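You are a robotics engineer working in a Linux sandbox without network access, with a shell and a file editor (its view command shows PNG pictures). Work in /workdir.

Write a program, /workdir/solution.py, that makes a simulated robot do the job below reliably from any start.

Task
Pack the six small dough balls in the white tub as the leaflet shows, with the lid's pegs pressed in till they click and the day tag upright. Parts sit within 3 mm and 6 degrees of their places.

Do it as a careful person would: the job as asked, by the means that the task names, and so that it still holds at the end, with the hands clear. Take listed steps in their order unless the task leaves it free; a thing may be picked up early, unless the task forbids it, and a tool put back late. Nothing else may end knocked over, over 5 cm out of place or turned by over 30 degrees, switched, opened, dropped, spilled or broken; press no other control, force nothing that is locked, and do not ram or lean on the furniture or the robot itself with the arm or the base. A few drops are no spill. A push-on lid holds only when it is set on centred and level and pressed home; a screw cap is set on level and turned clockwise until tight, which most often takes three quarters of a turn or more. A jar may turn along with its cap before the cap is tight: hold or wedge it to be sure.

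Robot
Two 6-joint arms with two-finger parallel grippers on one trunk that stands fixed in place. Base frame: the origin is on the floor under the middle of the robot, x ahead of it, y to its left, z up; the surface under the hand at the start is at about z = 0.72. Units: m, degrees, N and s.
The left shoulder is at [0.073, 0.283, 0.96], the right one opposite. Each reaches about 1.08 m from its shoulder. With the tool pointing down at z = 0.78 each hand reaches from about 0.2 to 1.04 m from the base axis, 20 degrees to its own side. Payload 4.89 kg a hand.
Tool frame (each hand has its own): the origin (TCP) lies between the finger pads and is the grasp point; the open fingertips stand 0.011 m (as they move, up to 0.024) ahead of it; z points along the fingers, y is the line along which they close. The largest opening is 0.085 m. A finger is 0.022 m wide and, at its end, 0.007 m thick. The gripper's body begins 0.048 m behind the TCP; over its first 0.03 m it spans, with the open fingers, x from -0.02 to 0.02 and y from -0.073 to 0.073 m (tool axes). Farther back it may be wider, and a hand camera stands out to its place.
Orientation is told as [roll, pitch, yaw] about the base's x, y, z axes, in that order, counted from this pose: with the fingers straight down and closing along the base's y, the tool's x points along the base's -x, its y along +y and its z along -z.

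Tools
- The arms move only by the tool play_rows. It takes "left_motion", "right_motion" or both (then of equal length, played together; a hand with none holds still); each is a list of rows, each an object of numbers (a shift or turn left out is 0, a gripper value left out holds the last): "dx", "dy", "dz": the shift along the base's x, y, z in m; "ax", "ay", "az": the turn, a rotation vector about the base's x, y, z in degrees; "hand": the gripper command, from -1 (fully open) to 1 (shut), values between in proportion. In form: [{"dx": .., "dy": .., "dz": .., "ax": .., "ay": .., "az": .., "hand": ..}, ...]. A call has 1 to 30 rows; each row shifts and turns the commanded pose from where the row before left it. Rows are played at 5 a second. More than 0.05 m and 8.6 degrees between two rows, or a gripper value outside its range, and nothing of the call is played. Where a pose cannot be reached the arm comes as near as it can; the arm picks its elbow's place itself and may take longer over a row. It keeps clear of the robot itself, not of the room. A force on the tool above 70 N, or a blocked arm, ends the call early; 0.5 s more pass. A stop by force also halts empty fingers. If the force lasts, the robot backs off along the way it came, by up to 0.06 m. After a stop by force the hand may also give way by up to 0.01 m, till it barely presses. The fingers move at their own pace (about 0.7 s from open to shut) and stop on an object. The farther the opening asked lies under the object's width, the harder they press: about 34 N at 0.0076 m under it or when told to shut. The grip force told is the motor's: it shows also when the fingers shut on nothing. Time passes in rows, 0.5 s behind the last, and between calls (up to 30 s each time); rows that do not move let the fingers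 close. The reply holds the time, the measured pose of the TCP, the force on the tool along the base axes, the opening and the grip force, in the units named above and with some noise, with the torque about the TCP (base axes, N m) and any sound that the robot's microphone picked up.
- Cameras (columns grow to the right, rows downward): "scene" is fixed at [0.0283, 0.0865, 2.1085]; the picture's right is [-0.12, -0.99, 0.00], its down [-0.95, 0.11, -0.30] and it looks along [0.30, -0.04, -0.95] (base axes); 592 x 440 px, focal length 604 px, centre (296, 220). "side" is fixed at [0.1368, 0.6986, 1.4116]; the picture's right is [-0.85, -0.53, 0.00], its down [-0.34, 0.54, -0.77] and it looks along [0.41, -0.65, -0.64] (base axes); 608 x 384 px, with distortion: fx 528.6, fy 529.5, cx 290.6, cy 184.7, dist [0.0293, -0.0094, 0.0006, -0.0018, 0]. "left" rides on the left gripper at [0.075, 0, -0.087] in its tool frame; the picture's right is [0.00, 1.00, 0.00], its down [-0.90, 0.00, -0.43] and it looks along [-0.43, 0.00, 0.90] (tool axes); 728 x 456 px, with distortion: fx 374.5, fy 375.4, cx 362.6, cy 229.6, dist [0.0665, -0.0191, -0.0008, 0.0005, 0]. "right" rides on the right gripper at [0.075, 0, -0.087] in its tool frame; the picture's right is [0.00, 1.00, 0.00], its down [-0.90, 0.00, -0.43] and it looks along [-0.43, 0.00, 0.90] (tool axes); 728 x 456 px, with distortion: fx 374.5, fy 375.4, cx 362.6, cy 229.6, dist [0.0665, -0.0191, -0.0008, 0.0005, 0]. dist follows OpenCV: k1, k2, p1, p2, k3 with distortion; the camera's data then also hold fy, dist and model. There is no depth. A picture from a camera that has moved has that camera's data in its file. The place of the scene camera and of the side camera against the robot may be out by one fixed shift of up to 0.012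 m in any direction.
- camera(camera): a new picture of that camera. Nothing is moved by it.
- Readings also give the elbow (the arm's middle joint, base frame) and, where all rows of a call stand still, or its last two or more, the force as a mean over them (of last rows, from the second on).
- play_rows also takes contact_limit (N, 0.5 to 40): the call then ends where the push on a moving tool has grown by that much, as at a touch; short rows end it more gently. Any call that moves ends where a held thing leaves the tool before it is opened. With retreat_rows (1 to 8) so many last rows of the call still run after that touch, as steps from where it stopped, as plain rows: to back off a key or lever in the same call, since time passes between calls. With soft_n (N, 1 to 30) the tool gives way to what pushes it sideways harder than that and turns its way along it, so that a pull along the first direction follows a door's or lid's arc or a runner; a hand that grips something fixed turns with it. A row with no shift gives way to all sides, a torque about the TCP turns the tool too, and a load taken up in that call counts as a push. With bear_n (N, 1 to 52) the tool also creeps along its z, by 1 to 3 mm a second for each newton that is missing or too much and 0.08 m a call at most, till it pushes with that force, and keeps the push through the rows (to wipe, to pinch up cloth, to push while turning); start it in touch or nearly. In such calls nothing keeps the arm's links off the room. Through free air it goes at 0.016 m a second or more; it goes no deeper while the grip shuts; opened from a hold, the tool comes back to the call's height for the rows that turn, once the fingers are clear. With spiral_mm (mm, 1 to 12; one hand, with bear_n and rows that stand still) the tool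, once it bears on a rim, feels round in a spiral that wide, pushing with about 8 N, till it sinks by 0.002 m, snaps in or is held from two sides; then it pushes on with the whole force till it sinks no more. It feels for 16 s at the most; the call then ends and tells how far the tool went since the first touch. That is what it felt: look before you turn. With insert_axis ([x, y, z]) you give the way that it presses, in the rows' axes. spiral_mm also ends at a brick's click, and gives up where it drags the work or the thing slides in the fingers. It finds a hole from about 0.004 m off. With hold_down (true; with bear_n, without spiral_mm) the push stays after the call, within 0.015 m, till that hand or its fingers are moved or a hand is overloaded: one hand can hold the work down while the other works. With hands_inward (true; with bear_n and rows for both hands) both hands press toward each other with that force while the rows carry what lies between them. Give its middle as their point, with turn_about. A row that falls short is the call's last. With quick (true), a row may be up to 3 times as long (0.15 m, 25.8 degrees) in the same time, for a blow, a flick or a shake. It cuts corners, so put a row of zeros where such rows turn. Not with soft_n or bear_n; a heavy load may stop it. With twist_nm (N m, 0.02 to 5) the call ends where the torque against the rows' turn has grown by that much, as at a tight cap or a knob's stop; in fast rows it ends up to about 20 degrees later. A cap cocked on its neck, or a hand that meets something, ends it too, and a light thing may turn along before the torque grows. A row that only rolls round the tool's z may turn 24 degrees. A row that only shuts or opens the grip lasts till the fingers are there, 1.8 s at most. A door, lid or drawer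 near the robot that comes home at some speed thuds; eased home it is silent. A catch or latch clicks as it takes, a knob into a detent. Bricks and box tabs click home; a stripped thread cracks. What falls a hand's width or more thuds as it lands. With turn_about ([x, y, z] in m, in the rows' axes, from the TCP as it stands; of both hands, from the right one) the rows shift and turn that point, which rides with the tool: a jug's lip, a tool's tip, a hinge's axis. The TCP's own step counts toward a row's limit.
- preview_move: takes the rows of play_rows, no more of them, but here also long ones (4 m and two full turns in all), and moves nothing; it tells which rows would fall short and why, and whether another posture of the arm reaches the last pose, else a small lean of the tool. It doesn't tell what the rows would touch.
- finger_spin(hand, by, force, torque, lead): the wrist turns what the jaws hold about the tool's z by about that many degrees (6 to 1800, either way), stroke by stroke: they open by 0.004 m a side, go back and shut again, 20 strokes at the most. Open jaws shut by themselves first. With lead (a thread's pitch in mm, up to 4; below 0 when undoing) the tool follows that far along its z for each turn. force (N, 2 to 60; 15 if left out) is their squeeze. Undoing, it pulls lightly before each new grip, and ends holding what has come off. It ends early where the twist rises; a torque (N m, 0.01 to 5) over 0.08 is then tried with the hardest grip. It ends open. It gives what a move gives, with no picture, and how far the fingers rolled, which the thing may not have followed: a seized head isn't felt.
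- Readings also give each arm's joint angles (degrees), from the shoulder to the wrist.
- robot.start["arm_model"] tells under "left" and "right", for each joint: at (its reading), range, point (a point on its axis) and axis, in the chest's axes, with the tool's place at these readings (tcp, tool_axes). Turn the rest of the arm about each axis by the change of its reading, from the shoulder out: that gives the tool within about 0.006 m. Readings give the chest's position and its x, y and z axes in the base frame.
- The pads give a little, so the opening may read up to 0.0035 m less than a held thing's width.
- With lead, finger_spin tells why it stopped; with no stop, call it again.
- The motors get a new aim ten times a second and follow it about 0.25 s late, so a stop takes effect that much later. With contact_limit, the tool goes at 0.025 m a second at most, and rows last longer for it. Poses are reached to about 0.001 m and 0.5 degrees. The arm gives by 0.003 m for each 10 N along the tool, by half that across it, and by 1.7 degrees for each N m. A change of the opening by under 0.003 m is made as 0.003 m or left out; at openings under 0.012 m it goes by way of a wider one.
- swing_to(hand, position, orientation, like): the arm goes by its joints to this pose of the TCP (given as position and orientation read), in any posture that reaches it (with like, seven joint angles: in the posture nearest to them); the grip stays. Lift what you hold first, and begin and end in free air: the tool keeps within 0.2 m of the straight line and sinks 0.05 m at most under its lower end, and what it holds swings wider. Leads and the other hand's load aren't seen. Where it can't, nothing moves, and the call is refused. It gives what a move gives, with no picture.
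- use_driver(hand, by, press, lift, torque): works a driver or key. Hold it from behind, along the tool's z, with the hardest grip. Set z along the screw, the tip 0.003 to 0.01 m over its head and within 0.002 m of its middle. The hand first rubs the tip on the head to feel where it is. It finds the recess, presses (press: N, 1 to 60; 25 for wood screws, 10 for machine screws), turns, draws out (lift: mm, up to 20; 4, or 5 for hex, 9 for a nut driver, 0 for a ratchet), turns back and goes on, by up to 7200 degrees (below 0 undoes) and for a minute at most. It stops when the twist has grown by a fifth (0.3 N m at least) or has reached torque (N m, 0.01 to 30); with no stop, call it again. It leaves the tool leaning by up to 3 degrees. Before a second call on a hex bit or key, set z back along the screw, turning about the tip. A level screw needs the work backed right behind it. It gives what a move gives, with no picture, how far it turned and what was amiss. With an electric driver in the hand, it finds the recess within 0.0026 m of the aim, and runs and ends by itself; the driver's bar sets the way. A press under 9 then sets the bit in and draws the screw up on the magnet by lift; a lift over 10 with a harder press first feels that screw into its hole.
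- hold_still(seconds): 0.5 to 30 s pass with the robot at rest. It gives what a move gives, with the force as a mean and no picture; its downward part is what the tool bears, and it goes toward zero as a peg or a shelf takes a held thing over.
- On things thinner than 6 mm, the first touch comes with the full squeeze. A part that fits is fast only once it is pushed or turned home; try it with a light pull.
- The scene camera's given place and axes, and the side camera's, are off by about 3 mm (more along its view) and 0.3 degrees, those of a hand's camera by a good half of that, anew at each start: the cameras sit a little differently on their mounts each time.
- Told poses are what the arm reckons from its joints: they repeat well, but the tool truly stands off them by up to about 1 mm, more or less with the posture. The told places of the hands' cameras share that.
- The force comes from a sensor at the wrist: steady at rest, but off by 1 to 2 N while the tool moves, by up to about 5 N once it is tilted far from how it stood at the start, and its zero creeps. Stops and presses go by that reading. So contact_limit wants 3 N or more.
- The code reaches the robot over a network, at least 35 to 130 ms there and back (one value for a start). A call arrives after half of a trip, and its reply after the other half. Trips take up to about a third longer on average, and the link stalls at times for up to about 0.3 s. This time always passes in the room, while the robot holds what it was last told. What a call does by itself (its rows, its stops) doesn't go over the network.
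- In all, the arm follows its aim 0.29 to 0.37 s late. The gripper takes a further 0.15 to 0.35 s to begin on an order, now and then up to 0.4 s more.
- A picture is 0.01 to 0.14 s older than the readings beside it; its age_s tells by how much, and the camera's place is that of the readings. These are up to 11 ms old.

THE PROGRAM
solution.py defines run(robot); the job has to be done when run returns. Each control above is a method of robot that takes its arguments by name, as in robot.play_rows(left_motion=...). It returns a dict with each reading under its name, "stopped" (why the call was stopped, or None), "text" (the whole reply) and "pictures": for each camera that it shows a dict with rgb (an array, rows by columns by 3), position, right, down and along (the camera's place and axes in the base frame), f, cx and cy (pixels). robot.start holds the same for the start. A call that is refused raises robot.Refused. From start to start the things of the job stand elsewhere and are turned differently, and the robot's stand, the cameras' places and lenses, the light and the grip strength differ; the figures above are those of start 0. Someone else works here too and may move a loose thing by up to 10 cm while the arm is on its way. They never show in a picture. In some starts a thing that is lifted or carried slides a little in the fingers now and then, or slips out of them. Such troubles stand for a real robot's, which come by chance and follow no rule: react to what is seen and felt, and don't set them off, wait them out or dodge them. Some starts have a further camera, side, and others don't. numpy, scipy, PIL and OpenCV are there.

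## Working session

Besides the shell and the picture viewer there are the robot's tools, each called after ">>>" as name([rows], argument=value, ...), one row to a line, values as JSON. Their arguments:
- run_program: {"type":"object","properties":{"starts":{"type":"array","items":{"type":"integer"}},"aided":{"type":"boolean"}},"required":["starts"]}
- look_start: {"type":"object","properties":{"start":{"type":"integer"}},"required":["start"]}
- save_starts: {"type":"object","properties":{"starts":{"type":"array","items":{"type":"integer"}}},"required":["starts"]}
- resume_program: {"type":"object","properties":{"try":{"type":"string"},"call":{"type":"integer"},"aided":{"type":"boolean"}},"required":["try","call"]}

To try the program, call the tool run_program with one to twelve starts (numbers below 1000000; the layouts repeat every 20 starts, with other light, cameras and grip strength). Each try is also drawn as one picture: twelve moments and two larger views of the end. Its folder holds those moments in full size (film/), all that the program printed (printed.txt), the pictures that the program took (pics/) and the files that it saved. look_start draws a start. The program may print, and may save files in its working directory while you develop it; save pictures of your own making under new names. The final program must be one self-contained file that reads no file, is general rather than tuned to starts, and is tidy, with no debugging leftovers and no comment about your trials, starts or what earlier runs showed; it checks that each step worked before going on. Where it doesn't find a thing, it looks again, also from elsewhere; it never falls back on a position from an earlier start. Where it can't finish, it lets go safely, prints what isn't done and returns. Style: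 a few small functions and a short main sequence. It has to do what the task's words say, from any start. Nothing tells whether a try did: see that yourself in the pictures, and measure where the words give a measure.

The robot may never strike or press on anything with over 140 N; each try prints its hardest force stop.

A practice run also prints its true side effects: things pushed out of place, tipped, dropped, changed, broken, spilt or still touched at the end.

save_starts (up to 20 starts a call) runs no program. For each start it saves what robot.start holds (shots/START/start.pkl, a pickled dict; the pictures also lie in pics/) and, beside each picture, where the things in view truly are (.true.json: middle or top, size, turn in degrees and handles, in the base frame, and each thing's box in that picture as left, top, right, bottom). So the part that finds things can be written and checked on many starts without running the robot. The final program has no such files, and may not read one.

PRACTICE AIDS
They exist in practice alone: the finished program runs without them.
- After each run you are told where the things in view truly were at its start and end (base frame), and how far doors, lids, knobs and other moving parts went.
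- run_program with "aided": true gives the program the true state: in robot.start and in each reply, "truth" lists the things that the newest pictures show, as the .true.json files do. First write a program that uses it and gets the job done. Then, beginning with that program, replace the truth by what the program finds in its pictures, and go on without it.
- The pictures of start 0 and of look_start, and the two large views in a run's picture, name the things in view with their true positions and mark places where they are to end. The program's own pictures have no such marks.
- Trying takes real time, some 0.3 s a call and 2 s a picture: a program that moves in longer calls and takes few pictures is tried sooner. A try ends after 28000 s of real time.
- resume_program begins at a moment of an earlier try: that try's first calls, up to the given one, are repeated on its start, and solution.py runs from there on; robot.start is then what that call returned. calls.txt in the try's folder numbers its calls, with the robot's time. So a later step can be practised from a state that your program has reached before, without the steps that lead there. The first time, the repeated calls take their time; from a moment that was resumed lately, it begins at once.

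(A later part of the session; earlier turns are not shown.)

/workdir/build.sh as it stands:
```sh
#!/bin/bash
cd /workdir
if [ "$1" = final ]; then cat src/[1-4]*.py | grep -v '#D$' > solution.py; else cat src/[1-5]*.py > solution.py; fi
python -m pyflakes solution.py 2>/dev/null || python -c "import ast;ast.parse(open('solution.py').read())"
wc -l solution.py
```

```bash
cd /workdir; sed -n 330,800p src/4_job.py
```

```text
def seat_for(job, part, place, grip, heights):
    """The strain at the part's place, and that place, turned so that it suits the working arm and this grip."""
    def strain(seat):
        hand = job.tub @ seat @ grip.hand
        return job.arm.strain(hand) + 500 * (part is not DOUGH_BALL and clearance(heights, hand, grip.loose) < 0)

    return min(((strain(place @ twin), place @ twin) for twin in twins(part.shape)), key=lambda s: s[0])


def ways_to_count(job, part, T):
    """The poses in which a part at T may be taken to be, each with its risk. A ball need not be taken level."""
    shape = part.shape
    if shape is BALL:
        return [(pose(*middle(BALL, T), yaw) @ pose(yaw=45, pitch=lean) @ pose(0, 0, -17, -45), 3 * abs(lean))
                for yaw in range(0, 360, 15) for lean in (0, 7, 15)]
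    if not shape.period:
        T = T @ pose(yaw=np.degrees(np.arctan2(-T[2, 0], T[2, 1]))) if tilt_of(T) > 10 else pose(*T[:3, 3])
    return [(T @ twin, 0) for twin in twins(shape, 15)]


def plan(job, part, T, place):
    """Choose an arm and a grip. Returns the grip, the part's pose as it counts it, and the hand's later yaw."""
    heights = job.heights()
    roomy = cv2.dilate(heights, np.ones((9, 9), np.uint8))
    for arm in job.arms_for(T):
        job.use(arm)
        options = []
        for grip, (P, risk) in itertools.product(part.grips + part.pickups, ways_to_count(job, part, T)):
            hand = P @ grip.hand
            if tilt_of(hand) > 50 or clearance(heights, hand, grip.wide, grip.width) < -0.8:
                continue
            if any(grip is g for g in part.grips):
                strain, seat = seat_for(job, part, place, grip, heights)
                then = job.tub @ seat @ grip.hand
            else:
                strain, _, then, _ = [*handovers(job, part, inv(grip.hand), arm), (500, None, hand, None)][0]
            strain += arm.strain(hand) + risk + grip.risk + 30 * (clearance(roomy, hand, grip.wide, grip.width) < -0.8)
            options.append((strain, grip, P, [hand @ pose(z=50), hand, then]))
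        log("  options", arm.side, len(options), *[f"{o[0]:.0f}{six(o[1].hand, 0)}" for o in sorted(options, key=lambda o: o[0])[:2]])  #D
        for strain, grip, P, poses in sorted(options, key=lambda option: option[0])[:40]:
            if strain < 500 and arm.reaches(poses):
                return grip, P, yaw_of(poses[2])
    raise Failed(f"no hand can get at the {part.shape.name}")


# ---------------------------------------------------------------- handling

def clear_of_all(job, hand):
    """The working hand's pose, raised or lowered so that its load passes over the tub."""
    shape, place = job.cover
    lowest = put(hand @ job.arm.load.held, np.vstack(job.arm.load.part.shape.solids))[:, 2].min()
    return raised(hand, put(job.tub @ place, np.vstack(shape.solids))[:, 2].max() + 20 - lowest)


def pick(job, part, T, grip):
    """Take the part up, after a last look from just above it."""
    arm, shape = job.arm, as_seen(part, T)
    arm.travel(T @ grip.hand @ pose(z=50))
    arm.grip(85)
    view = arm.look()
    job.prepare([view], shape)
    rec("last", [view], shape, T, grip.hand)  #D
    seen = fit([view], shape, T, (Y, YAW) if bounds(shape)[1][0] > 100 else (X, Y), 9, grip.hand)
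    log("  last look", six(inv(T @ grip.hand) @ seen @ grip.hand), round(match(view, shape, seen), 2), round(filled(view, shape, seen), 2), truth(shape, seen))  #D
    if filled(view, shape, seen) < 0.5:
        raise Failed("it is not where it was")
    hand = seen @ grip.hand
    arm.grip(grip.wide)
    end = hand @ pose(z=-0.7 - grip.deeper)
    arm.feel([hand @ pose(z=22), end], min(part.touch, 5))
    if arm.distance_to(end) > grip.deeper + 3.5:
        job.fixtures += [put(arm.pose, solid[solid[:, 2] < 0]) for solid in gripper(grip.wide)[::3]]
        raise Failed("something is in the fingers' way")
    for opening in range(grip.tight, max(grip.tight - 13, -1), -3):
        arm.grip(opening)
        if arm.reading("grip_force") > 1:
            break
    log("  gripped", arm.opening, round(arm.gap, 1), arm.reading("grip_force"), arm.reading("force")); grasped(arm)  #D
    offset = numbers(inv(hand) @ arm.pose)
    arm.load = Load(part, grip, inv(grip.hand @ pose(offset[X], 0, offset[Z])), seen)
    arm.check_hold()
    arm.go(raised(arm.pose, 20), step=8)
    arm.go(clear_of_all(job, arm.pose), step=20)


def measure_load(job, side_view, doubt):
    """Measure the load's pose in the working hand afresh, and take it if it is off by more than the doubt."""
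    arm, (part, _, held, _) = job.arm, job.arm.load
    views = [arm.look(at_load=True), side_view]
    hand, shape, pads = views[0].hand, part.shape, inv(held) @ pose(z=-15)
    job.prepare(views[:1], shape)
    side = put(inv(hand), side_view.T[:3, 3])[1]
    side_view.hide([solid for solid in gripper(arm.gap) if solid[:, 1].mean() * side > 0], hand, margin=3)
    rec("slide", views, shape, hand, held)  #D
    guesses = [moved(hand @ held, (Z, PITCH), by, pads) for by in itertools.product((0, -10), (0, -12, 12))]
    value, seen = ranked(views[1:], shape, [fit(views[1:], shape, T, (X, Z, PITCH), 12, pads) for T in guesses])[0]
    seen = fit(views, shape, seen, (X, Z, PITCH), 2.5, pads)
    log("  in hand", round(difference(shape, seen, hand @ held), 1), (inv(hand) @ np.r_[middle(shape, seen) - middle(shape, hand @ held), 0])[:3].round(1), numbers(inv(hand) @ seen @ inv(held))[4].round(1), round(value, 2), inhand(arm, shape, held))  #D
    if value > 0.4 and difference(shape, seen, hand @ held) > doubt:
        arm.load = arm.load._replace(held=inv(hand) @ seen)


def check_slide(job):
    """Show the load to the other hand's camera, which looks at it level, to see whether it has slid."""
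    arm, other = job.arm, job.other
    arm.travel(pose(*job.tub[:2, 3], TABLE + 180, 0, numbers(arm.pose)[PITCH]))
    point = middle(arm.load.part.shape, arm.pose @ arm.load.held)
    beside = pose(*point, -90 * other.sign) @ pose(-150, 0, 54, 0, -65)
    if other.reaches([beside]):
        other.grip(85)
        other.travel(beside)
        view = other.look()
        other.go(other.home)
        measure_load(job, view, 2)


def hand_over(job):
    """Pass the load to the other hand, which takes it so that it can put it in its place."""
    giver, taker = job.arm, job.other
    part, _, held, origin = giver.load
    for _, T, hand, grip in handovers(job, part, held, giver)[:8]:
        if giver.reaches([hand]):
            giver.travel(hand)
            if taker.reaches([T @ grip.hand @ pose(z=70), T @ grip.hand]):
                break
    else:
        raise Failed("the hands can't meet")
    taker.travel(T @ grip.hand @ pose(z=70))
    taker.grip(85)
    measure_load(job, taker.look(), 0)
    T = giver.pose @ giver.load.held @ inv(hand @ held) @ T
    taker.grip(grip.wide + 4)
    taker.feel([T @ grip.hand @ pose(z=25), T @ grip.hand], 5)
    if taker.distance_to(T @ grip.hand) > 3.5:
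        raise Failed("the other hand can't get at it")
    taker.grip(grip.tight)
    if not taker.holds():
        raise Failed("the other hand has missed it")
    taker.load = Load(part, grip, inv(grip.hand), pose(*middle(part.shape, origin)[:2], TABLE, yaw_of(T)))
    giver.grip(giver.load.grip.loose + 4)
    giver.load = None
    giver.go(giver.pose @ pose(z=60), step=12)
    job.use(taker)


def press(arm, clicks):
    """Push a peg on till one more click has been heard, and take the force off again."""
    for _ in range(10):
        if arm.clicks > clicks or arm.reading("force")[2] > 45:
            break
        arm.move(raised(arm.pose, -2))
        log("    press", round(arm.pose[2, 3], 1), arm.reading("force"))  #D
    arm.move(raised(arm.pose, 0.27 * arm.reading("force")[2]))


def put_in(job, place):
    """Carry the load to its place, lower it in and let go. Tells whether it clicked."""
    arm, (part, grip, _, _), clicks = job.arm, job.arm.load, job.arm.clicks
    _, seat = seat_for(job, part, place, grip, job.heights())
    for attempt in range(3):
        if attempt:
            check_slide(job)
            if part is not TUB_LID:
                check_tub(job, yaw_of(job.tub @ seat @ grip.hand))
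        home, *way = [job.tub @ seat @ T @ inv(arm.load.held) for T in (pose(), *part.way)]
        practice_drop(job, clear_of_all(job, way[0]))  #D
        arm.go(clear_of_all(job, way[0]))
        arm.feel(way, part.touch)
        if part is LOCKING_PEG and arm.distance_to(home) < 7:
            press(arm, clicks)
        log("    depth", (arm.pose - home)[:3, 3].round(1), arm.clicks - clicks)  #D
        if arm.clicks > clicks and part is LOCKING_PEG or arm.distance_to(home) < 3.3:
            arm.load = None
            arm.grip(grip.loose)
            arm.go(raised(arm.pose, 45), step=10)
            return arm.clicks > clicks
        arm.go(clear_of_all(job, arm.pose), step=10)
    raise Failed("it doesn't go in")


def coax(job, T, place):
    """Nudge a ball to the middle of its cell, with a light pinch along each diagonal."""
    arm = job.arm
    check_tub(job, 0)
    hands = [job.tub @ place @ pose(yaw=yaw) for yaw in (45, 135)]
    for off, hand in sorted(((abs(put(inv(H), middle(BALL, T))[1]), H) for H in hands), key=lambda c: -c[0]):
        height, pinch = (np.interp(off, (0, 3, 6, 12), by) for by in ((36, 42, 46, 50), (46, 44, 41, 36)))
        arm.grip(53)
        arm.go(raised(hand, 80))
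        arm.feel([raised(hand, 70), raised(hand, height)], 3)
        arm.grip(pinch)
        log("    coax", round(off, 1), arm.reading("grip_force"), arm.reading("force"))  #D
        arm.grip(53)
        arm.go(raised(hand, 80), step=10)


def let_go(job):
    """Set down what a hand still holds where it was taken from, and draw the hands back."""
    for arm in sorted(job.arms, key=lambda arm: bool(arm.load)):
        if arm.load and arm.holds():
            job.use(arm)
            down = arm.load.origin @ inv(arm.load.held)
            arm.move(*route(arm.pose, raised(down, 30)))
            arm.move(down, step=1.8, contact_limit=4)
            job.loose.append((arm.load.part, arm.load.origin))
        arm.load = None
        if apart(arm.pose, arm.home) > 10:
            arm.grip(min(max(arm.opening, arm.gap + 8), 85))
            arm.move(arm.pose @ pose(z=50), step=15)


def sits(part, T, place):
    """Whether a part's pose is that of its place."""
    off = norm(middle(part.shape, T) - middle(part.shape, place))
    turn = min(norm(turn_of(inv(place @ twin) @ T)) for twin in twins(part.shape)) if part.shape.period else tilt_of(T)
    log("  SITS?", (put(inv(place), middle(part.shape, T)) - bounds(part.shape)[0]).round(1), round(turn, 1)) if off < 20 else None  #D
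    return off < 2.6 and turn < 6


def bring(job, part, T, place):
    """Move a part from its pose T to its place. Returns the pose in which it is then seen, if it is."""
    if part is DOUGH_BALL and apart(T, job.tub @ place) < 35 and middle(BALL, T)[2] < TABLE + 38:
        coax(job, T, place)
    else:
        grip, T, yaw = plan(job, part, T, place)
        check_tub(job, yaw)
        pick(job, part, T, grip)
        if not any(grip is g for g in part.grips):
            hand_over(job)
        if put_in(job, place) and part is LOCKING_PEG:
            return job.tub @ place
    return inspect(job, part, job.tub @ place)


def look_again(job, part):
    """After a mishap: empty the hands, and see afresh where the tub and the part are."""
    spot = job.arm.pose[:2, 3]
    job.ball_fell |= part is DOUGH_BALL
    let_go(job)
    find_tub(job, job.tub[:2, 3])
    survey(job, part, spot)
    return find(job, part)


def do_step(job):
    """Bring the next part to its place, and see that it sits there."""
    part = job.todo[0][0]
    T = find(job, part)
    for _ in range(9):
        free = [number for number, (p, _) in enumerate(job.todo) if p is part]
        number = min(free, key=lambda n: min(norm(middle(part.shape, job.tub @ job.todo[n][1] - T)[:2]), 35))
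        place = job.todo[number][1]
        if sits(part, T, job.tub @ place):
            job.seated.append(job.todo.pop(number))
            if part is TUB_LID:
                job.cover = LID, inv(job.tub) @ T
            return
        try:
            if (T := bring(job, part, T, place)) is None:
                raise Failed("it is not in its place")
        except Failed as trouble:
            print(f"{part.shape.name}: {trouble}; looking again")
            log("FAILED", trouble, six(job.arm.pose, 0), job.arm.reply["clock"], since(job.arm))  #D
            T = look_again(job, part)
    raise Failed(f"the {part.shape.name} doesn't get to its place")


def recheck_balls(job):
    """A ball that fell may have pushed others aside: have them all seen to once more."""
    balls = [step for step in job.seated if step[0] is DOUGH_BALL]
    job.seated = [step for step in job.seated if step[0] is not DOUGH_BALL]
    job.todo[:0] = balls
    job.loose[:0] = [(part, job.tub @ place) for part, place in balls]
    job.ball_fell = False


def run(robot):
    job = Job(robot)
    try:
        find_tub(job)
        for arm in (job.other, job.arm):
            calibrate_camera(job, arm)
        while job.todo:
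            if job.ball_fell and job.todo[0][0] is TUB_LID:
                recheck_balls(job)
            log("STEP", job.todo[0][0].shape.name, job.arm.reply["clock"]); keep(job)  #D
            do_step(job)
        print("The tub is packed.")
    except (Failed, robot.Refused) as trouble:
        print(f"Stopped: {trouble}. Not in place:", ", ".join(part.shape.name for part, _ in job.todo))
        let_go(job)
    for arm in job.arms:
        arm.park()
```

```bash
cd /workdir; ./build.sh
```

```text
1287 solution.py
```

>>> run_program(starts=[0,5], aided=true)

```text
start 0: the program ran to its end; ended at 1674 s after 1085 calls; force stops 0; side effects: db peg0 is still touched; picture: runs/019_start0/film.png
truly, at the start (base frame, m): white dough tub middle [0.534, -0.037, 0.746], turned -93.0 degrees; long divider middle [0.393, -0.035, 0.743], turned -91.0 degrees; short divider middle [0.357, -0.034, 0.743], turned -91.0 degrees; short divider middle [0.321, -0.034, 0.743], turned -91.0 degrees; small dough ball middle [0.374, 0.264, 0.741], turned 86.0 degrees; small dough ball middle [0.369, 0.184, 0.741], turned 136.0 degrees; small dough ball middle [0.454, 0.258, 0.741], turned -174.0 degrees; small dough ball middle [0.449, 0.178, 0.741], turned -124.0 degrees; small dough ball middle [0.534, 0.253, 0.741], turned -74.0 degrees; small dough ball middle [0.528, 0.173, 0.741], turned -24.0 degrees; blue tub lid middle [0.48, -0.286, 0.736], turned -2.0 degrees; yellow day tag middle [0.286, -0.299, 0.748], turned -86.0 degrees; red locking peg middle [0.279, -0.202, 0.741], turned 94.0 degrees; red locking peg middle [0.282, -0.245, 0.741], turned 94.0 degrees; leaflet middle [0.783, -0.092, 0.841], turned -87.0 degrees; brown takeaway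 box lid flap middle [0.54, -0.437, 0.721], turned to 0.0 degrees (shut 90.0, open 0.0)
truly, at the end (base frame, m): white dough tub middle [0.419, -0.269, 0.748], turned -47.0 degrees; long divider middle [0.426, -0.263, 0.743], turned -47.0 degrees; short divider middle [0.451, -0.289, 0.743], turned -137.0 degrees; short divider middle [0.401, -0.237, 0.744], turned -137.0 degrees; small dough ball middle [0.344, -0.233, 0.745], turned 80.0 degrees; small dough ball middle [0.456, -0.344, 0.742], turned 152.0 degrees; small dough ball middle [0.397, -0.18, 0.745], turned -180.0 degrees; small dough ball middle [0.508, -0.295, 0.741], turned -112.0 degrees; small dough ball middle [0.459, -0.243, 0.743], turned -77.0 degrees; small dough ball middle [0.406, -0.294, 0.743], turned -11.0 degrees; blue tub lid middle [0.426, -0.264, 0.783], turned 133.0 degrees; yellow day tag middle [0.286, -0.298, 0.748], turned -86.0 degrees; red locking peg middle [0.044, 0.09, 0.149], turned 94.0 degrees; red locking peg middle [0.282, -0.243, 0.741], turned 94.0 degrees; brown takeaway box left back ear middle [0.417, -0.639, 0.721], turned to 0.0 degrees (shut 90.0, open 0.0); brown takeaway box left lid wing middle [0.428, -0.532, 0.721], turned to 0.0 degrees (shut 90.0, open 0.0)
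truly, parts that move: brown takeaway box lid flap turns from 90 (shut) to 0 (open) degrees: 0 at the start, 0 to 0 on the way, 0 at the end; brown takeaway box left back ear turns from 90 (shut) to 0 (open) degrees: 0 at the start, 0 to 0 on the way, 0 at the end; brown takeaway box left lid wing turns from 90 (shut) to 0 (open) degrees: 0 at the start, 0 to 0 on the way, 0 at the end; brown takeaway box lid turns from 90 (shut) to 0 (open) degrees: 0 at the start, 0 to 0 on the way, 0 at the end
lid: it doesn't go in; looking again
peg: the tub is not where it was; looking again
peg: the tub is not where it was; looking again
peg: it doesn't go in; looking again
peg: it doesn't go in; looking again
peg: the tub is not where it was; looking again
peg: it doesn't go in; looking again
peg: it doesn't go in; looking again
peg: it doesn't go in; looking again
peg: it is not between the fingers; looking again
Stopped: the peg doesn't get to its place. Not in place: peg, peg, day tag

start 5: the program ran to its end; ended at 801 s after 516 calls; force stops 0; side effects: none; picture: runs/019_start5/film.png
truly, at the start (base frame, m): white dough tub middle [0.553, -0.075, 0.746], turned -94.0 degrees; long divider middle [0.41, -0.069, 0.743], turned -92.0 degrees; short divider middle [0.374, -0.068, 0.743], turned -92.0 degrees; short divider middle [0.338, -0.067, 0.743], turned -92.0 degrees; small dough ball middle [0.422, 0.212, 0.741], turned 121.0 degrees; small dough ball middle [0.463, 0.143, 0.741], turned 171.0 degrees; small dough ball middle [0.49, 0.253, 0.741], turned -139.0 degrees; small dough ball middle [0.532, 0.185, 0.741], turned -89.0 degrees; small dough ball middle [0.559, 0.295, 0.741], turned -39.0 degrees; small dough ball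 middle [0.6, 0.226, 0.741], turned 11.0 degrees; blue tub lid middle [0.605, -0.332, 0.736], turned -5.0 degrees; yellow day tag middle [0.354, -0.316, 0.748], turned -90.0 degrees; red locking peg middle [0.355, -0.219, 0.741], turned 90.0 degrees; red locking peg middle [0.355, -0.262, 0.741], turned 90.0 degrees; peg holder middle [0.355, -0.274, 0.729], turned -90.0 degrees; divider rack middle [0.374, -0.068, 0.729], turned -92.0 degrees
truly, at the end (base frame, m): white dough tub middle [0.55, -0.076, 0.746], turned -94.0 degrees; long divider middle [0.559, -0.076, 0.741], turned -94.0 degrees; short divider middle [0.556, -0.113, 0.741], turned 176.0 degrees; short divider middle [0.562, -0.041, 0.741], turned 176.0 degrees; small dough ball middle [0.595, -0.079, 0.741], turned 87.0 degrees; small dough ball middle [0.59, -0.151, 0.741], turned 138.0 degrees; small dough ball middle [0.521, -0.074, 0.741], turned 172.0 degrees; small dough ball middle [0.517, -0.145, 0.741], turned -124.0 degrees; small dough ball middle [0.527, -0.003, 0.741], turned -88.0 degrees; small dough ball middle [0.601, -0.007, 0.741], turned -37.0 degrees; blue tub lid middle [0.559, -0.077, 0.781], turned 86.0 degrees; yellow day tag middle [0.47, -0.071, 0.753], turned -94.0 degrees; red locking peg middle [0.55, -0.2, 0.776], turned 71.0 degrees; red locking peg middle [0.567, 0.047, 0.775], turned 86.0 degrees; brown takeaway box left lid wing middle [0.478, -0.582, 0.721], turned to 0.0 degrees (shut 90.0, open 0.0); brown takeaway box left back ear middle [0.467, -0.689, 0.721], turned to 0.0 degrees (shut 90.0, open 0.0)
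truly, parts that move: brown takeaway box left lid wing turns from 90 (shut) to 0 (open) degrees: 0 at the start, 0 to 0 on the way, 0 at the end; brown takeaway box left back ear turns from 90 (shut) to 0 (open) degrees: 0 at the start, 0 to 0 on the way, 0 at the end; brown takeaway box lid flap turns from 90 (shut) to 0 (open) degrees: 0 at the start, 0 to 0 on the way, 0 at the end; brown takeaway box lid turns from 90 (shut) to 0 (open) degrees: 0 at the start, 0 to 0 on the way, 0 at the end
dough ball: it is not where it was; looking again
The tub is packed.
```

View /workdir/runs/019_start0/film.png

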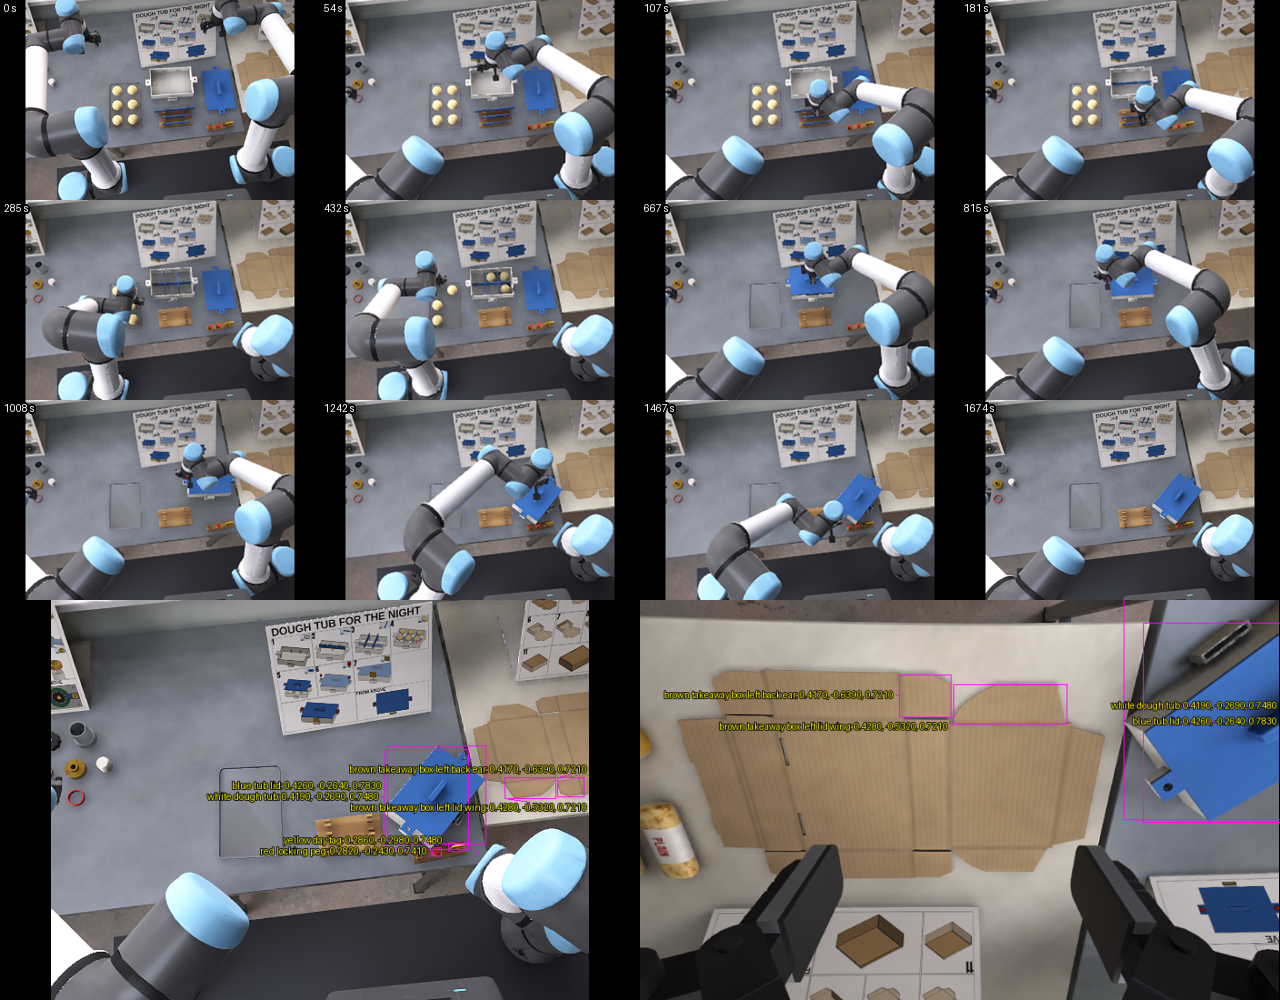

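```bash
cd /workdir; grep -v "ranked\|options\|no reach" runs/019_start0/log.txt | cut -c1-190 | head -210
```

```text
  tub [-10.18 -37.43 -93.4 ] 0.9
calibrated left [2.15 -0.66 0.14 -0.31 -0.13 -0.13] [542.69 -36.69 720 -92.96 0 0] [1.   1.04 1.05] [0.92, 0.55, 0.93, 0.93, 0.94]
calibrated right [0.78 1.99 0.18 -0.25 -0.01 -0.03] [542.15 -37.05 720 -93.12 0 0] [1.   1.03 1.06] [0.95, 0.77, 0.93, 0.94, 0.95]
STEP long divider 65.3
 SURVEY long divider [397. -33.]
  tub [-0.01  0.36 -0.11] 0.89
  inspect long divider [392.5 -34.1 726 -90.6 0 0] level 0.7 [0.97 0.97] | true-seen [ 0.5 -0.9  0. ] tilt 0
  tub [-0.28 -0.43  0.08] 0.9
  last look [0 0.4 0 0 0 0] 0.81 1.0 | true-seen [ 0.9 -0.9  0. ] tilt 0
    felt [391.6 -33.8 763.4 89.5 0.3 0.4] [-0.5  0.3 -0.3] [-0.5  0.   0.4]
  gripped 0 4.0 30.4 [-0.5  0.1  0.4]
    ! right row 29 (right hand): the force on the tool changed by as mu [] [542.2 -36.9 761.4 86.8 0.2 0.1] [-0.6  0.1  0.5] 4.0
    felt [542.2 -36.9 761.4 86.8 0.2 0.1] [0.1 0.6 5. ] [-0.6  0.1  0.5]
    depth [ 0.1 -0.4  0. ] 0
  tub [-1.5  -0.13  0.13] 0.81
  inspect long divider [542.7 -37.8 724 -93.2 0 0] level 1.5 [0.95 0.94] | true-seen [ 0.3 -0.2  0. ] tilt 0
  SITS? [2.5 0.8 0. ] 0.2
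  tub [ 1.89  0.19 -0.12] 0.89
  last look [0 0.1 0 0.1 0 0] 0.98 1.0 | true-seen [ 0.4 -0.2  0. ] tilt 0
    felt [542.4 -38.2 761.1 86.7 0 0] [-0.2 -0.4 -0.6] [-0.4  0.   0.4]
  gripped 0 4.0 30.4 [-0.4 -0.1  0.2]
    ! right row 29 (right hand): the force on the tool changed by as mu [] [541.5 -38.7 761.2 86.8 -0.1 -0.1] [ 0.1 -0.3  0.8] 4.0
    felt [541.5 -38.7 761.2 86.8 -0.1 -0.1] [-0.6 -0.1  5.1] [ 0.1 -0.3  0.8]
    depth [-0.6 -1.1  0.1] 0
  tub [-0.88 -0.53  0.07] 0.83
  inspect long divider [541.9 -38.4 724 -93.2 0 0] level 1.0 [0.91 0.97] | true-seen [ 1.1 -0.6  0. ] tilt 0
  SITS? [2.2 0.3 0. ] 0.2
STEP short divider 166.2
  inspect short divider [355.3 -33.8 726 -90.5 0 0] level 1.0 [0.9  0.93] | true-seen [ 1.7 -0.2  0. ] tilt 0
  tub [ 2.5  -0.05 -0.17] 0.93
  last look [0 -0.6 0 -0.1 0 0] 0.37 0.97 | true-seen [ 1.  -0.2  0. ] tilt 0
    felt [355.9 -54.5 763.1 89.4 0.3 -0.1] [ 0.1 -0.7 -0.6] [-0.7 -0.1  0.6]
  gripped 0 4.0 30.4 [-0.5  0.   0.9]
    ! right row 28 (right hand): the force on the tool changed by as mu [] [517.6 -74.2 761.4 -3.3 0.2 0.3] [-1.  -0.2  2. ] 4.0
    felt [517.6 -74.2 761.4 -3.3 0.2 0.3] [-0.2 -0.7  5.2] [-1.  -0.2  2. ]
    depth [-1.2 -0.7  0.2] 0
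  tub [ 0.33 -1.89 -0.59] 0.71
  inspect short divider [537.2 -75 724 -3.6 0 0] level 1.4 [0.85 0.76] | true-seen [ 0.8 -0.   0. ] tilt 0
  SITS? [ 0.  -0.1  0. ] 0.2
STEP short divider 211.1
  inspect short divider [319.5 -33.2 726 -90.5 0 0] level 1.2 [0.86 0.89] | true-seen [ 1.5 -0.8  0. ] tilt 0
  tub [-0.28  0.03 -0.  ] 0.95
  last look [0 -0.4 0 -0.1 0 0] 0.99 1.0 | true-seen [ 1.1 -0.8  0. ] tilt 0
    felt [320.7 -13 763.8 89.9 0.3 -0.1] [0.6 0.2 0.1] [-0.1 -0.2  0.6]
  gripped 0 4.0 30.3 [-0.3 -0.2  0.6]
    ! right row 29 (right hand): the force on the tool changed by as mu [] [561.4 -4.2 761.4 -3.9 0.1 0.2] [-0.5 -0.3  1. ] 4.0
    felt [561.4 -4.2 761.4 -3.9 0.1 0.2] [ 0.2 -0.2  4.6] [-0.5 -0.3  1. ]
    depth [-0.8 -0.1 -0.4] 0
  tub [-0.2  -1.99  0.4 ] 0.7
  inspect short divider [539.5 -2.1 724 -3.9 0 0] level 1.4 [0.96 0.97] | true-seen [ 1.5 -0.9  0. ] tilt 0
  SITS? [-0.4  0.3  0. ] 0.4
STEP dough ball 256.4
  inspect dough ball [448.4 179.2 724 0 0 0] level 2.7 [0.95 0.97] | true-seen [ 0.6 -1.2  0. ] tilt 0
  tub [-0.28  0.73  0.21] 0.94
  last look [-0.2 -0.2 0 0 0 0] 0.97 1.0 | true-seen [ 0.8 -1.1  0. ] tilt 0
    felt [448.9 179.8 757 -15.2 -0.1 0] [0.7 0.7 0.7] [0.5 0.1 0.1]
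  gripped 45 46.0 2.3 [ 0.4 -0.1  2.5]
    felt [572.1 -112.5 757.7 -48.2 0.2 -0.2] [0.4 0.1 0.5] [0.6 0.6 1. ]
    depth [0.4 0.1 0. ] 0
  tub [ 0.27 -0.14 -0.1 ] 0.82
  inspect dough ball [571.7 -111.6 724 -93.2 0 0] level 3.3 [0.91 0.91] | true-seen [ 0.3 -0.4  0. ] tilt 0
  SITS? [-0.9  0.6  0. ] 0.0
STEP dough ball 311.8
  inspect dough ball [368.6 184.6 724 0 0 0] level 2.8 [0.92 0.93] | true-seen [ 0.4 -0.6  0. ] tilt 0
  tub [-0.2   0.25  0.11] 0.93
  last look [0.1 -0.2 0 0 0 0] 0.98 1.0 | true-seen [ 0.3 -0.4  0. ] tilt 0
    felt [368.6 183.9 756.7 -15 -0.1 0] [-0.1 -0.5  0.4] [ 0.7 -0.1  0.5]
  gripped 45 46.0 3.5 [-0.2 -0.4  3. ]
    felt [497.6 -107.7 757.5 -47.8 0.1 0] [0.1 0.3 0.4] [0.4 0.6 1.8]
    depth [ 0.1  0.3 -0.1] 0
  tub [-0.13 -0.06 -0.06] 0.9
  inspect dough ball [497.6 -107.2 724 -93.3 0 0] level 3.1 [0.96 0.98] | true-seen [ 0.4 -0.8  0. ] tilt 0
  SITS? [-0.7  0.1  0. ] 0.0
STEP dough ball 359.8
 SURVEY dough ball [535. 254.]
  fallen:
  inspect dough ball [533.6 253.6 724 0 0 0] level 2.4 [0.93 0.97] | true-seen [ 0.4 -0.6  0. ] tilt 0
  tub [ 0.19 -0.17  0.03] 0.94
  last look [-0.3 -0.1 0 0 0 0] 0.93 1.0 | true-seen [ 0.6 -0.5  0. ] tilt 0
    felt [533.9 253.6 756.5 0.1 0.1 0.2] [0.5 0.1 0.2] [0.3 0.4 0.2]
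  gripped 45 45.5 1.5 [0.4 0.1 1.8]
    felt [575.9 -40.3 757.3 -48.2 0 -0.1] [0.3 0.4 0.3] [ 0.4 -0.5  0.6]
    depth [ 0.3  0.4 -0.2] 0
  tub [0.06 0.22 0.01] 0.91
  inspect dough ball [575.9 -40 724 -93.2 0 0] level 3.1 [0.74 0.74] | true-seen [ 0.1 -1.   0. ] tilt 0
  SITS? [-0.4  0.5  0. ] 0.0
STEP dough ball 428.0
  inspect dough ball [528.2 173.9 724 0 0 0] level 2.4 [0.95 0.98] | true-seen [-0.2 -0.9  0. ] tilt 0
  tub [-0.09 -0.15  0.01] 0.94
  last look [0.2 -0.2 0 0 0 0] 0.98 1.0 | true-seen [-0.3 -0.6  0. ] tilt 0
    felt [528.3 173.4 756.7 -15 -0.1 0.3] [-0.  -0.2  0.4] [0.7 0.1 0.1]
  gripped 42 43.2 3.6 [ 0.4 -0.3 -0.6]
    felt [501.4 -35.3 756.3 -48.5 0.1 0.4] [-0.   0.9  0. ] [1.  0.3 0.3]
    depth [-0.   0.9 -0.5] 0
  tub [-0.22 -0.18  0.01] 0.87
  inspect dough ball [501.2 -34.8 724 -93.2 0 0] level 1.0 [0.84 0.84] | true-seen [ 0.8 -1.2  0. ] tilt 0
  SITS? [-1.1 -0.1  0. ] 0.0
STEP dough ball 477.1
  inspect dough ball [453.7 259.2 724 0 0 0] level 2.6 [0.93 0.97] | true-seen [ 0.3 -1.2  0. ] tilt 0
  tub [ 0.22  0.2  -0.01] 0.94
  last look [-0.1 -0.3 0 0 0 0] 0.94 1.0 | true-seen [ 0.3 -0.9  0. ] tilt 0
    felt [454.5 258.3 757.3 -0.3 0.1 -0.2] [ 0.8 -0.6  1. ] [ 0.4 -0.2  0.4]
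  gripped 45 46.0 3.1 [ 0.2 -0.5  4.2]
    felt [579.6 31.5 757.9 -48.2 0 0.1] [-0.1  0.3  0.3] [ 0.5 -0.5  0.1]
    depth [-0.1  0.3 -0.2] 0
  tub [-0.23 -0.18  0.14] 0.48
  inspect dough ball [578.5 32.8 724 -93.2 0 0] level 3.7 [0.82 0.81] | true-seen [ 0.5 -0.8  0. ] tilt 0
  SITS? [-1.2 -0.9  0. ] 0.0
STEP dough ball 524.8
 SURVEY dough ball [376. 264.]
  inspect dough ball [374.1 264.3 724 0 0 0] level 2.4 [0.81 0.84] | true-seen [-0.1 -0.3  0. ] tilt 0
  tub [-0.13 -0.29  0.01] 0.93
  last look [-0.2 -0.2 0 0 0 0] 0.93 1.0 | true-seen [ 0.2 -0.1  0. ] tilt 0
    felt [374.5 264 756.8 0.1 -0.2 -0.1] [ 0.7 -0.1  0.5] [ 0.3 -0.2  0. ]
  gripped 42 44.0 6.2 [ 0.  -0.1  2. ]
    felt [505.6 35.2 757.8 -48 0.2 0.1] [ 0.1 -0.4  0.3] [ 1.4 -0.1  0.9]
    depth [ 0.1 -0.4 -0.2] 0
  tub [ 0.06  0.28 -0.06] 0.63
  inspect dough ball [505.4 36 724 -93.2 0 0] level 3.0 [0.91 0.91] | true-seen [ 0.6 -1.   0. ] tilt 0
  SITS? [-0.1 -0.2  0. ] 0.0
STEP lid 593.1
 SURVEY lid [ 483. -282.]
  inspect lid [479.7 -285.2 720 -2.3 0 0] level 0.5 [0.95 0.94] | true-seen [ 0.3 -0.8 -3.5] tilt 0
  tub [-0.04 -0.47 -0.1 ] 0.91
  last look [0 0.1 0 0 0 0] 0.97 0.99 | true-seen [ 0.3 -0.9 -3.5] tilt 0
    felt [480 -285.2 758 -2 0 -0.2] [ 0.3 -0.1  0.4] [-0.3 -0.2  1.1]
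  gripped 0 16.0 33.6 [-1.7 -0.9  4. ]
    ! right row 9 (right hand): the force on the tool changed by as muc [] [537.7 -38.3 809.1 86.7 -0.1 -0.1] [ 0.1 -0.4  1.1] 16.0
    felt [537.7 -38.3 809.1 86.7 -0.1 -0.1] [-0.2 -0.5 11.1] [ 0.1 -0.4  1.1]
    depth [-0.2 -0.5  6.1] 0
  in hand 12.9 [  0.2   0.  -10. ] -1.2 0.46 | true in hand [ 1.1  0.1 -9.4] tilt 0
    felt [538.2 -38.3 809.5 86.4 0.3 -0.1] [ 0.3 -0.9  1.5] [ 0.7 -2.8  3.9]
    depth [ 0.3 -0.9 -3.5] 0
  in hand 1.7 [ 1.1  0.  -0.2] -0.5 0.46 | true in hand [ 0.7 -0.   0.6] tilt 1
    felt [538.3 -37.9 809.7 86.6 0.6 -0.3] [ 0.4 -0.5  1.7] [-0.7 -2.4  3.5]
    depth [ 0.4 -0.5 -3.3] 0
FAILED it doesn't go in [538 -38 833 87 1 0] 694.1 | since grasp 57.3 s 733 mm
  tub [ 0.2  -0.16 -0.02] 0.94
 SURVEY lid [538. -38.]
  inspect lid [479.7 -284.1 720 -2.4 0 0] level 0.7 [0.96 0.95] | true-seen [ 0.3 -0.9 -3.5] tilt 0
  tub [0.07 0.08 0.02] 0.92
  last look [0 -0.1 0 0 0 0] 0.99 1.0 | true-seen [ 0.3 -0.8 -3.5] tilt 0
    felt [480.1 -284.6 757.1 -2.3 0.3 -0.1] [ 0.4 -0.4 -0.5] [-0.2 -0.2  1.4]
  gripped 0 16.0 33.5 [ 0.  -0.8  1.3]
    ! right row 12 (right hand): the force on the tool changed by as mu [] [538 -38.2 802.1 86.6 0.2 -0.1] [-0.3  0.   1.4] 16.0
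    felt [538 -38.2 802.1 86.6 0.2 -0.1] [ 0.2 -0.2  5. ] [-0.3  0.   1.4]
    depth [ 0.2 -0.2  0. ] 0
  inspect lid [537.7 -37.2 765 -93.5 0 0] level 0.9 [0.94 0.97] | true-seen [ 0.3 -0.8 -3.5] tilt 0
  SITS? [-1.1 -0.2  0. ] 0.1
STEP peg 767.5
 SURVEY peg [ 281. -201.]
  inspect peg [278.1 -201.6 725 0 0 0] level 0.9 [1.   0.97] | true-seen [ 0.9 -0.4  0.2] tilt 0
  tub [ 0.25 -0.04  0.05] 0.98
  last look [0.1 -0.1 0 0 0 0] 0.94 1.0 | true-seen [ 0.8 -0.4  0.2] tilt 0
    felt [278 -201.4 767 30.2 0 0] [-0.2  0.2 -0.3] [-0.5 -0.3  1. ]
  gripped 0 17.5 33.9 [-0.3 -0.4  1. ]
    ! right row 9 (right hand): the force on the tool changed by as muc [] [545.2 85.2 810.1 -3.2 0.3 -0.2] [ 0.2 -0.5 -3.8] 17.5
    felt [545.2 85.2 810.1 -3.2 0.3 -0.2] [ 0.4 -0.   5.1] [ 0.2 -0.5 -3.8]
    depth [ 0.4 -0.   8.1] 0
  in hand 0.7 [ 0.4  0.  -0.2] 0.8 1.0 | true in hand [-0.   0.1  0.2] tilt 0
  tub [-2.8  -0.12 -0.41] 0.12
FAILED the tub is not where it was [518 -38 943 -3 0 0] 832.8 | since grasp 25.3 s 759 mm
    ! right row 18 (right hand): the force on the tool changed by as mu [] [278.3 -201.7 767.1 29.9 0.1 0.1] [-0.4 -0.4  1.3] 17.5
  tub [99.56 -1.06 -0.33] 0.97
 SURVEY peg [518. -38.]
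  inspect peg [277.8 -201.5 725 30 0 0] level 1.8 [0.98 0.91] | true-seen [ 0.2 -0.5  0.2] tilt 0
  tub [-0.02  0.28 -0.03] 0.98
  last look [0 0.2 0 0 0 0] 1.0 1.0 | true-seen [ 0.2 -0.7  0.2] tilt 0
    felt [277.9 -201.3 766.7 30.2 0 0.1] [ 0.1  0.  -0.6] [-0.3 -0.2  1. ]
  gripped 0 17.5 33.7 [-0.4 -0.2  0.9]
    ! right row 9 (right hand): the force on the tool changed by as muc [] [539.4 -13.4 809.5 -3.4 0.3 0.5] [-0.1  2.1 -3.2] 17.5
    felt [539.4 -13.4 809.5 -3.4 0.3 0.5] [0.4 0.8 5.3] [-0.1  2.1 -3.2]
    depth [0.4 0.8 8.3] 0
  in hand 1.0 [ 0.7  0.  -0.1] -1.1 0.79 | true in hand [0.1 0.2 0.2] tilt 0
  tub [ 5.47  0.77 -1.01] 0.14
FAILED the tub is not where it was [511 -137 943 -3 0 0] 908.7 | since grasp 24.9 s 688 mm
    ! right row 18 (right hand): the force on the tool changed by as mu [] [277.4 -201.3 766.2 29.9 0 0.2] [-0.2 -0.3  0.9] 17.5
  tub [97.32 -0.97 -0.97] 0.97
 SURVEY peg [ 511. -137.]
  inspect peg [277.2 -200.9 725 30 0 0] level 0.9 [0.98 0.92] | true-seen [ 0.8 -0.1  0.2] tilt 0
  tub [ 0.05  0.   -0.01] 0.97
  last look [0.3 0.1 0 0 0 0] 0.98 1.0 | true-seen [ 0.5 -0.2  0.2] tilt 0
    felt [277 -200.1 766.6 14.9 0 -0.1] [-0.5  0.7 -0.7] [-0.5 -0.3  0.9]
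  gripped 0 18.0 34.1 [-0.6 -0.3  1.1]
    ! right row 9 (right hand): the force on the tool changed by as muc [] [533.2 -111.2 813.6 -4.7 0 -0.3] [-0.8 -0.4  2.2] 18.0
    felt [533.2 -111.2 813.6 -4.7 0 -0.3] [-0.   0.2  9. ] [-0.8 -0.4  2.2]
    depth [-0.   0.2 12. ] 0
  in hand 5.3 [-1.3  0.  -0.3] -13.2 0.78 | true in hand [-0.1 -0.3  0. ] tilt 1
  tub [-0.38  0.23  0.02] 0.96
    ! right row 8 (right hand): the force on the tool changed by as muc [] [540.5 -111.5 815.9 -4.5 13.4 -0.4] [-0.4 -0.5  0.8] 17.5
    felt [540.5 -111.5 815.9 -4.5 13.4 -0.4] [-0.1  0.1 11.9] [-0.4 -0.5  0.8]
    depth [-0.1  0.1 14.9] 0
  in hand 5.7 [0.9 0.  0.9] 14.4 1.0 | true in hand [ 0.8 -0.2  0.4] tilt 13
  tub [ 0.43  0.02 -0.01] 0.97
    ! right row 10 (right hand): the force on the tool changed by as mu [] [533.5 -110.2 809.6 -4.7 -1.3 0.1] [ 0.  -0.3 -3.6] 17.5
    felt [533.5 -110.2 809.6 -4.7 -1.3 0.1] [0.3 1.2 5.7] [ 0.  -0.3 -3.6]
    depth [0.3 1.2 8.7] 0
FAILED it doesn't go in [534 -111 860 -5 -1 0] 1012.5 | since grasp 53.8 s 1302 mm
    ! right row 18 (right hand): the force on the tool changed by as mu [] [277.4 -200.8 766.6 15 -1.1 0.1] [-0.4  0.2  0.4] 17.5
  tub [ 36.78 -95.96  48.14] 0.95
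 SURVEY peg [ 534. -111.]
  inspect peg [277.9 -199.6 725 15 0 0] level 2.3 [0.89 0.93] | true-seen [ 0.1 -1.4  0.2] tilt 0
  tub [ 0.21  1.14 -0.11] 0.69
  last look [1.1 0.2 0 0 0 0] 0.95 1.0 | true-seen [-0.7 -0.6  0.2] tilt 0
    felt [279.7 -200.5 766.5 -59.7 0.2 0.2] [ 1.  -0.1 -0.8] [ 0.7 -0.3 -0.3]
  gripped 0 18.5 34.2 [ 0.3 -0.5 -0.2]
    ! left row 7 (left hand): the force on the tool changed by as much [] [341.9 -172.3 815.5 -46.7 0.1 -0.2] [ 0.5 -0.7  0. ] 18.0
    felt [341.9 -172.3 815.5 -46.7 0.1 -0.2] [-0.2  0.7 11. ] [ 0.5 -0.7  0. ]
    depth [-0.2  0.7 14. ] 0
  in hand 1.8 [0.2 0.  1.7] 0.3 1.0 | true in hand [-0.1  0.1 -0.2] tilt 2
```

```bash
cd /workdir; grep -v "ranked\|options\|no reach" runs/019_start5/log.txt | cut -c1-190 | sed -n '/STEP lid/,$p'; grep -n -B12 -A14 "not where" runs/019_start5/log.txt | cut -c1-220
```

```text
STEP lid 584.0
 SURVEY lid [ 613. -327.]
  inspect lid [605.8 -330.6 720 -4.8 0 0] level 0.4 [0.94 0.95] | true-seen [-0.8 -1.4 -3.5] tilt 0
  tub [-0.44 -0.25  0.12] 0.85
  last look [0 -0.3 0 0 0 0] 0.99 0.99 | true-seen [-0.8 -1.1 -3.5] tilt 0
    felt [605.9 -331.2 757.8 -4.9 0.3 0] [ 0.1 -0.3  0.2] [-0.4 -0.4  0.4]
  gripped 0 16.1 29.7 [-0.5 -0.6  0.4]
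    ! right row 11 (right hand): the force on the tool changed by as mu [] [558.5 -75.5 802.8 86.2 0.2 -0.4] [-1.  -0.3 -0.7] 16.1
    felt [558.5 -75.5 802.8 86.2 0.2 -0.4] [0.2 0.3 4.9] [-1.  -0.3 -0.7]
    depth [ 0.2  0.3 -0.1] 0
  inspect lid [558.4 -76 765 -93.9 0 0] level 0.6 [0.96 0.9 ] | true-seen [ 0.6 -1.  -3.5] tilt 0
  SITS? [0.1 0.2 0. ] 0.0
STEP peg 647.9
  inspect peg [355 -261 725 0 0 0] level 0.7 [0.94 0.93] | true-seen [ 0.  -1.   0.2] tilt 0
  tub [-0.18  0.3  -0.01] 0.99
  last look [0.4 0.2 0 0 0 0] 0.87 1.0 | true-seen [-0.4 -1.2  0.2] tilt 0
    felt [356.1 -260.2 766.4 0 -0.2 0.2] [ 0.7  0.6 -0.9] [-0.1 -0.7  0.2]
  gripped 0 17.9 29.6 [-0.4 -0.4  0.3]
    felt [567.7 48 806.9 -3.6 -0.1 -0.1] [0.3 0.1 2.3] [1.3 1.4 5.6]
    press 806.2 [ 0.4 -1.2  9.6]
    press 805.7 [-0.4 -1.7 11.8]
    press 805.0 [-1.1 -2.  15.3]
    press 804.5 [-2.6 -2.4 18.6]
    ! right  ['heard: snap'] [568 47.9 800.3 -3.6 -0.1 -0.1] [-1.   0.  13.7] 17.9
    press 800.3 [-1.   0.  13.7]
    depth [ 0.5  0.  -1.3] 1
  SITS? [-0.  0.  0.] 0.0
STEP peg 691.2
  inspect peg [355.2 -217.7 725 0 0 0] level 1.6 [1.   0.96] | true-seen [-0.2 -0.3  0.2] tilt 0
  tub [-0.18  0.18  0.03] 0.87
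  last look [0.5 -0.1 0 0 0 0] 1.0 1.0 | true-seen [-0.7 -0.3  0.2] tilt 0
    felt [355.9 -217.6 767 14.7 0.1 -0.2] [ 0.2  0.1 -0.3] [-0.4 -0.6  0.5]
  gripped 0 17.9 30.0 [-0.6 -0.6  0.6]
    felt [550.8 -199.8 807.3 -3.6 -0.1 0] [ 0.  -0.4  2.2] [-1.7 -0.8  5.4]
    press 806.7 [-2.6 -1.4  9.2]
    press 805.8 [-3.1 -1.7 12.5]
    press 805.0 [-4.  -1.9 16. ]
    ! right  ['heard: snap'] [550.9 -199.7 801.9 -3.6 0 -0.1] [-3.9 -1.8 12.8] 17.9
    press 801.9 [-3.9 -1.8 12.8]
    depth [ 0.1 -0.3 -0.2] 1
  SITS? [0. 0. 0.] 0.0
STEP day tag 732.6
 SURVEY day tag [ 364. -308.]
  inspect day tag [354.8 -315.3 725 -90.4 0 0] level 0.3 [0.89 0.99] | true-seen [-0.8 -0.7 -0. ] tilt 0
  tub [ 0.07 -0.03  0.06] 0.88
  last look [0 0.6 0 0 0 0] 1.0 1.0 | true-seen [-0.8 -1.2  0. ] tilt 0
    felt [351.1 -314.9 772.7 -0.2 0 0.1] [ 0.3 -0.2 -1.6] [-0.6 -0.4 -0.1]
  gripped 0 40.0 29.6 [-0.3 -0.5  0.1]
    ! right row 13 (right hand): the force on the tool changed by as mu [] [466.6 -69.8 778.1 -3.8 -0.1 -0.1] [-0.5 -0.5  0.7] 40.0
    felt [466.6 -69.8 778.1 -3.8 -0.1 -0.1] [-0.2 -0.1  6.2] [-0.5 -0.5  0.7]
    depth [-0.2 -0.1  1.2] 0
  tub [ 0.39 -0.46 -0.06] 0.5
  inspect day tag [469.9 -70.1 730.3 -94 -0.3 -0.1] FREE 1.4 [0.54 0.7 ] | true-seen [ 0.  -1.  -0.3] tilt 0
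  SITS? [ 0.1 -0.6  1.3] 0.4
46-  gripped 0 3.9 26.3 [ 0.  -0.5  0. ]
47-    ! right row 29 (right hand): the force on the tool changed by as mu [] [581.8 -41.4 761.5 -4.3 0.1 0.1] [-0.5 -0.5  0.7] 3.9
48-    felt [581.8 -41.4 761.5 -4.3 0.1 0.1] [-0.2 -0.2  5. ] [-0.5 -0.5  0.7]
49-    depth [-1.2 -0.2  0. ] 0
50-  tub [ 0.15 -1.92  0.44] 0.73
51-  inspect short divider [560.3 -39.4 724.6 -4.3 -0.1 0] FREE 2.1 [0.42 0.95] | true-seen [ 1.7 -1.6 -0.6] tilt 0
52-  SITS? [-0.5  0.3  0.6] 0.5
53-STEP dough ball 222.5
54-  inspect dough ball [462.8 143.5 724 0 0 0] level 2.7 [0.94 0.97] | true-seen [ 0.2 -0.5  0. ] tilt 0
55-  options left 72 1[0 0 33 45 0 0] 2[0 0 33 45 0 0]
56-  tub [ 0.85  0.16 -0.14] 0.94
57-  last look [3.1 -1.5 0 0 0 0] 0.01 0.32 | true-seen [ 2.6 31.7  0. ] tilt 0
58:FAILED it is not where it was [464 143 807 -15 0 0] 244.2 
59-  ranked tub 0.92[558 -76 720 -94 0 0]
60-  tub [-0.23 -0.27  0.  ] 0.92
61- SURVEY dough ball [464. 143.]
62-  ranked dough ball 0.93[422 212 724 0 0 0] 0.92[468 173 724 0 0 0] 0.91[559 295 724 0 0 0] 0.90[490 254 724 0 0 0] 0.88[532 185 724 0 0 0] 0.84[600 226 724 0 0 0]
63-  inspect dough ball [467.8 173.4 724 0 0 0] level 2.4 [0.98 0.98] | true-seen [ 0.2 -0.4  0. ] tilt 0
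64-  options left 23 1[0 0 33 45 0 0] 2[0 0 33 45 0 0]
65-  tub [0.27 0.01 0.01] 0.99
66-  last look [0.2 0.1 0 0 0 0] 0.92 1.0 | true-seen [-0.1 -0.4  0. ] tilt 0
67-    felt [468.3 173.2 756.9 -15.3 0 -0.1] [ 0.2 -0.2  0.6] [-0.4  0.3  0.4]
68-  gripped 45 46.3 3.9 [-0.7  0.2  3. ]
69-    felt [590.7 -151.9 757.6 -49 -0.2 0] [ 0.1 -0.5  0.2] [-0.6 -0.4  1.3]
70-    depth [ 0.1 -0.5 -0.3] 0
71-  tub [-0.03  0.23  0.03] 0.94
72-  inspect dough ball [590.1 -151.5 724 -94 0 0] level 3.2 [0.89 0.94] | true-seen [-0.1 -0.5  0. ] tilt 0
```

```bash
cd /workdir; awk '$0 ~ /./' runs/019_start0/calls.txt | sed -n '505,545p' | cut -c1-260; grep -n "press\|snap" runs/00[789]*/log.txt runs/011*/log.txt | cut -c1-200 | head -50
```

```text
505 821.4 s preview_move
506 826.3 s play_rows
507 826.3 s camera
508 831.2 s play_rows
509 831.3 s camera
510 831.5 s preview_move
511 832.8 s play_rows
512 832.9 s camera
513 836.0 s play_rows
514 840.3 s play_rows
515 842.0 s play_rows
516 843.6 s play_rows
517 843.7 s preview_move
518 846.3 s play_rows
519 848.6 s play_rows
520 848.7 s camera
521 850.3 s play_rows
522 850.4 s camera
523 852.3 s play_rows
524 852.3 s camera
525 854.4 s preview_move
526 856.3 s play_rows
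527 856.4 s camera
528 858.0 s play_rows
529 858.1 s camera
530 860.0 s play_rows
531 860.0 s camera
532 860.2 s preview_move
533 863.0 s play_rows
534 865.3 s play_rows
535 865.4 s camera
536 867.2 s play_rows
537 867.3 s camera
538 867.6 s preview_move
539 867.7 s preview_move
540 870.5 s play_rows
541 872.6 s play_rows
542 872.6 s camera
543 875.3 s play_rows
544 875.4 s camera
545 877.3 s play_rows
```

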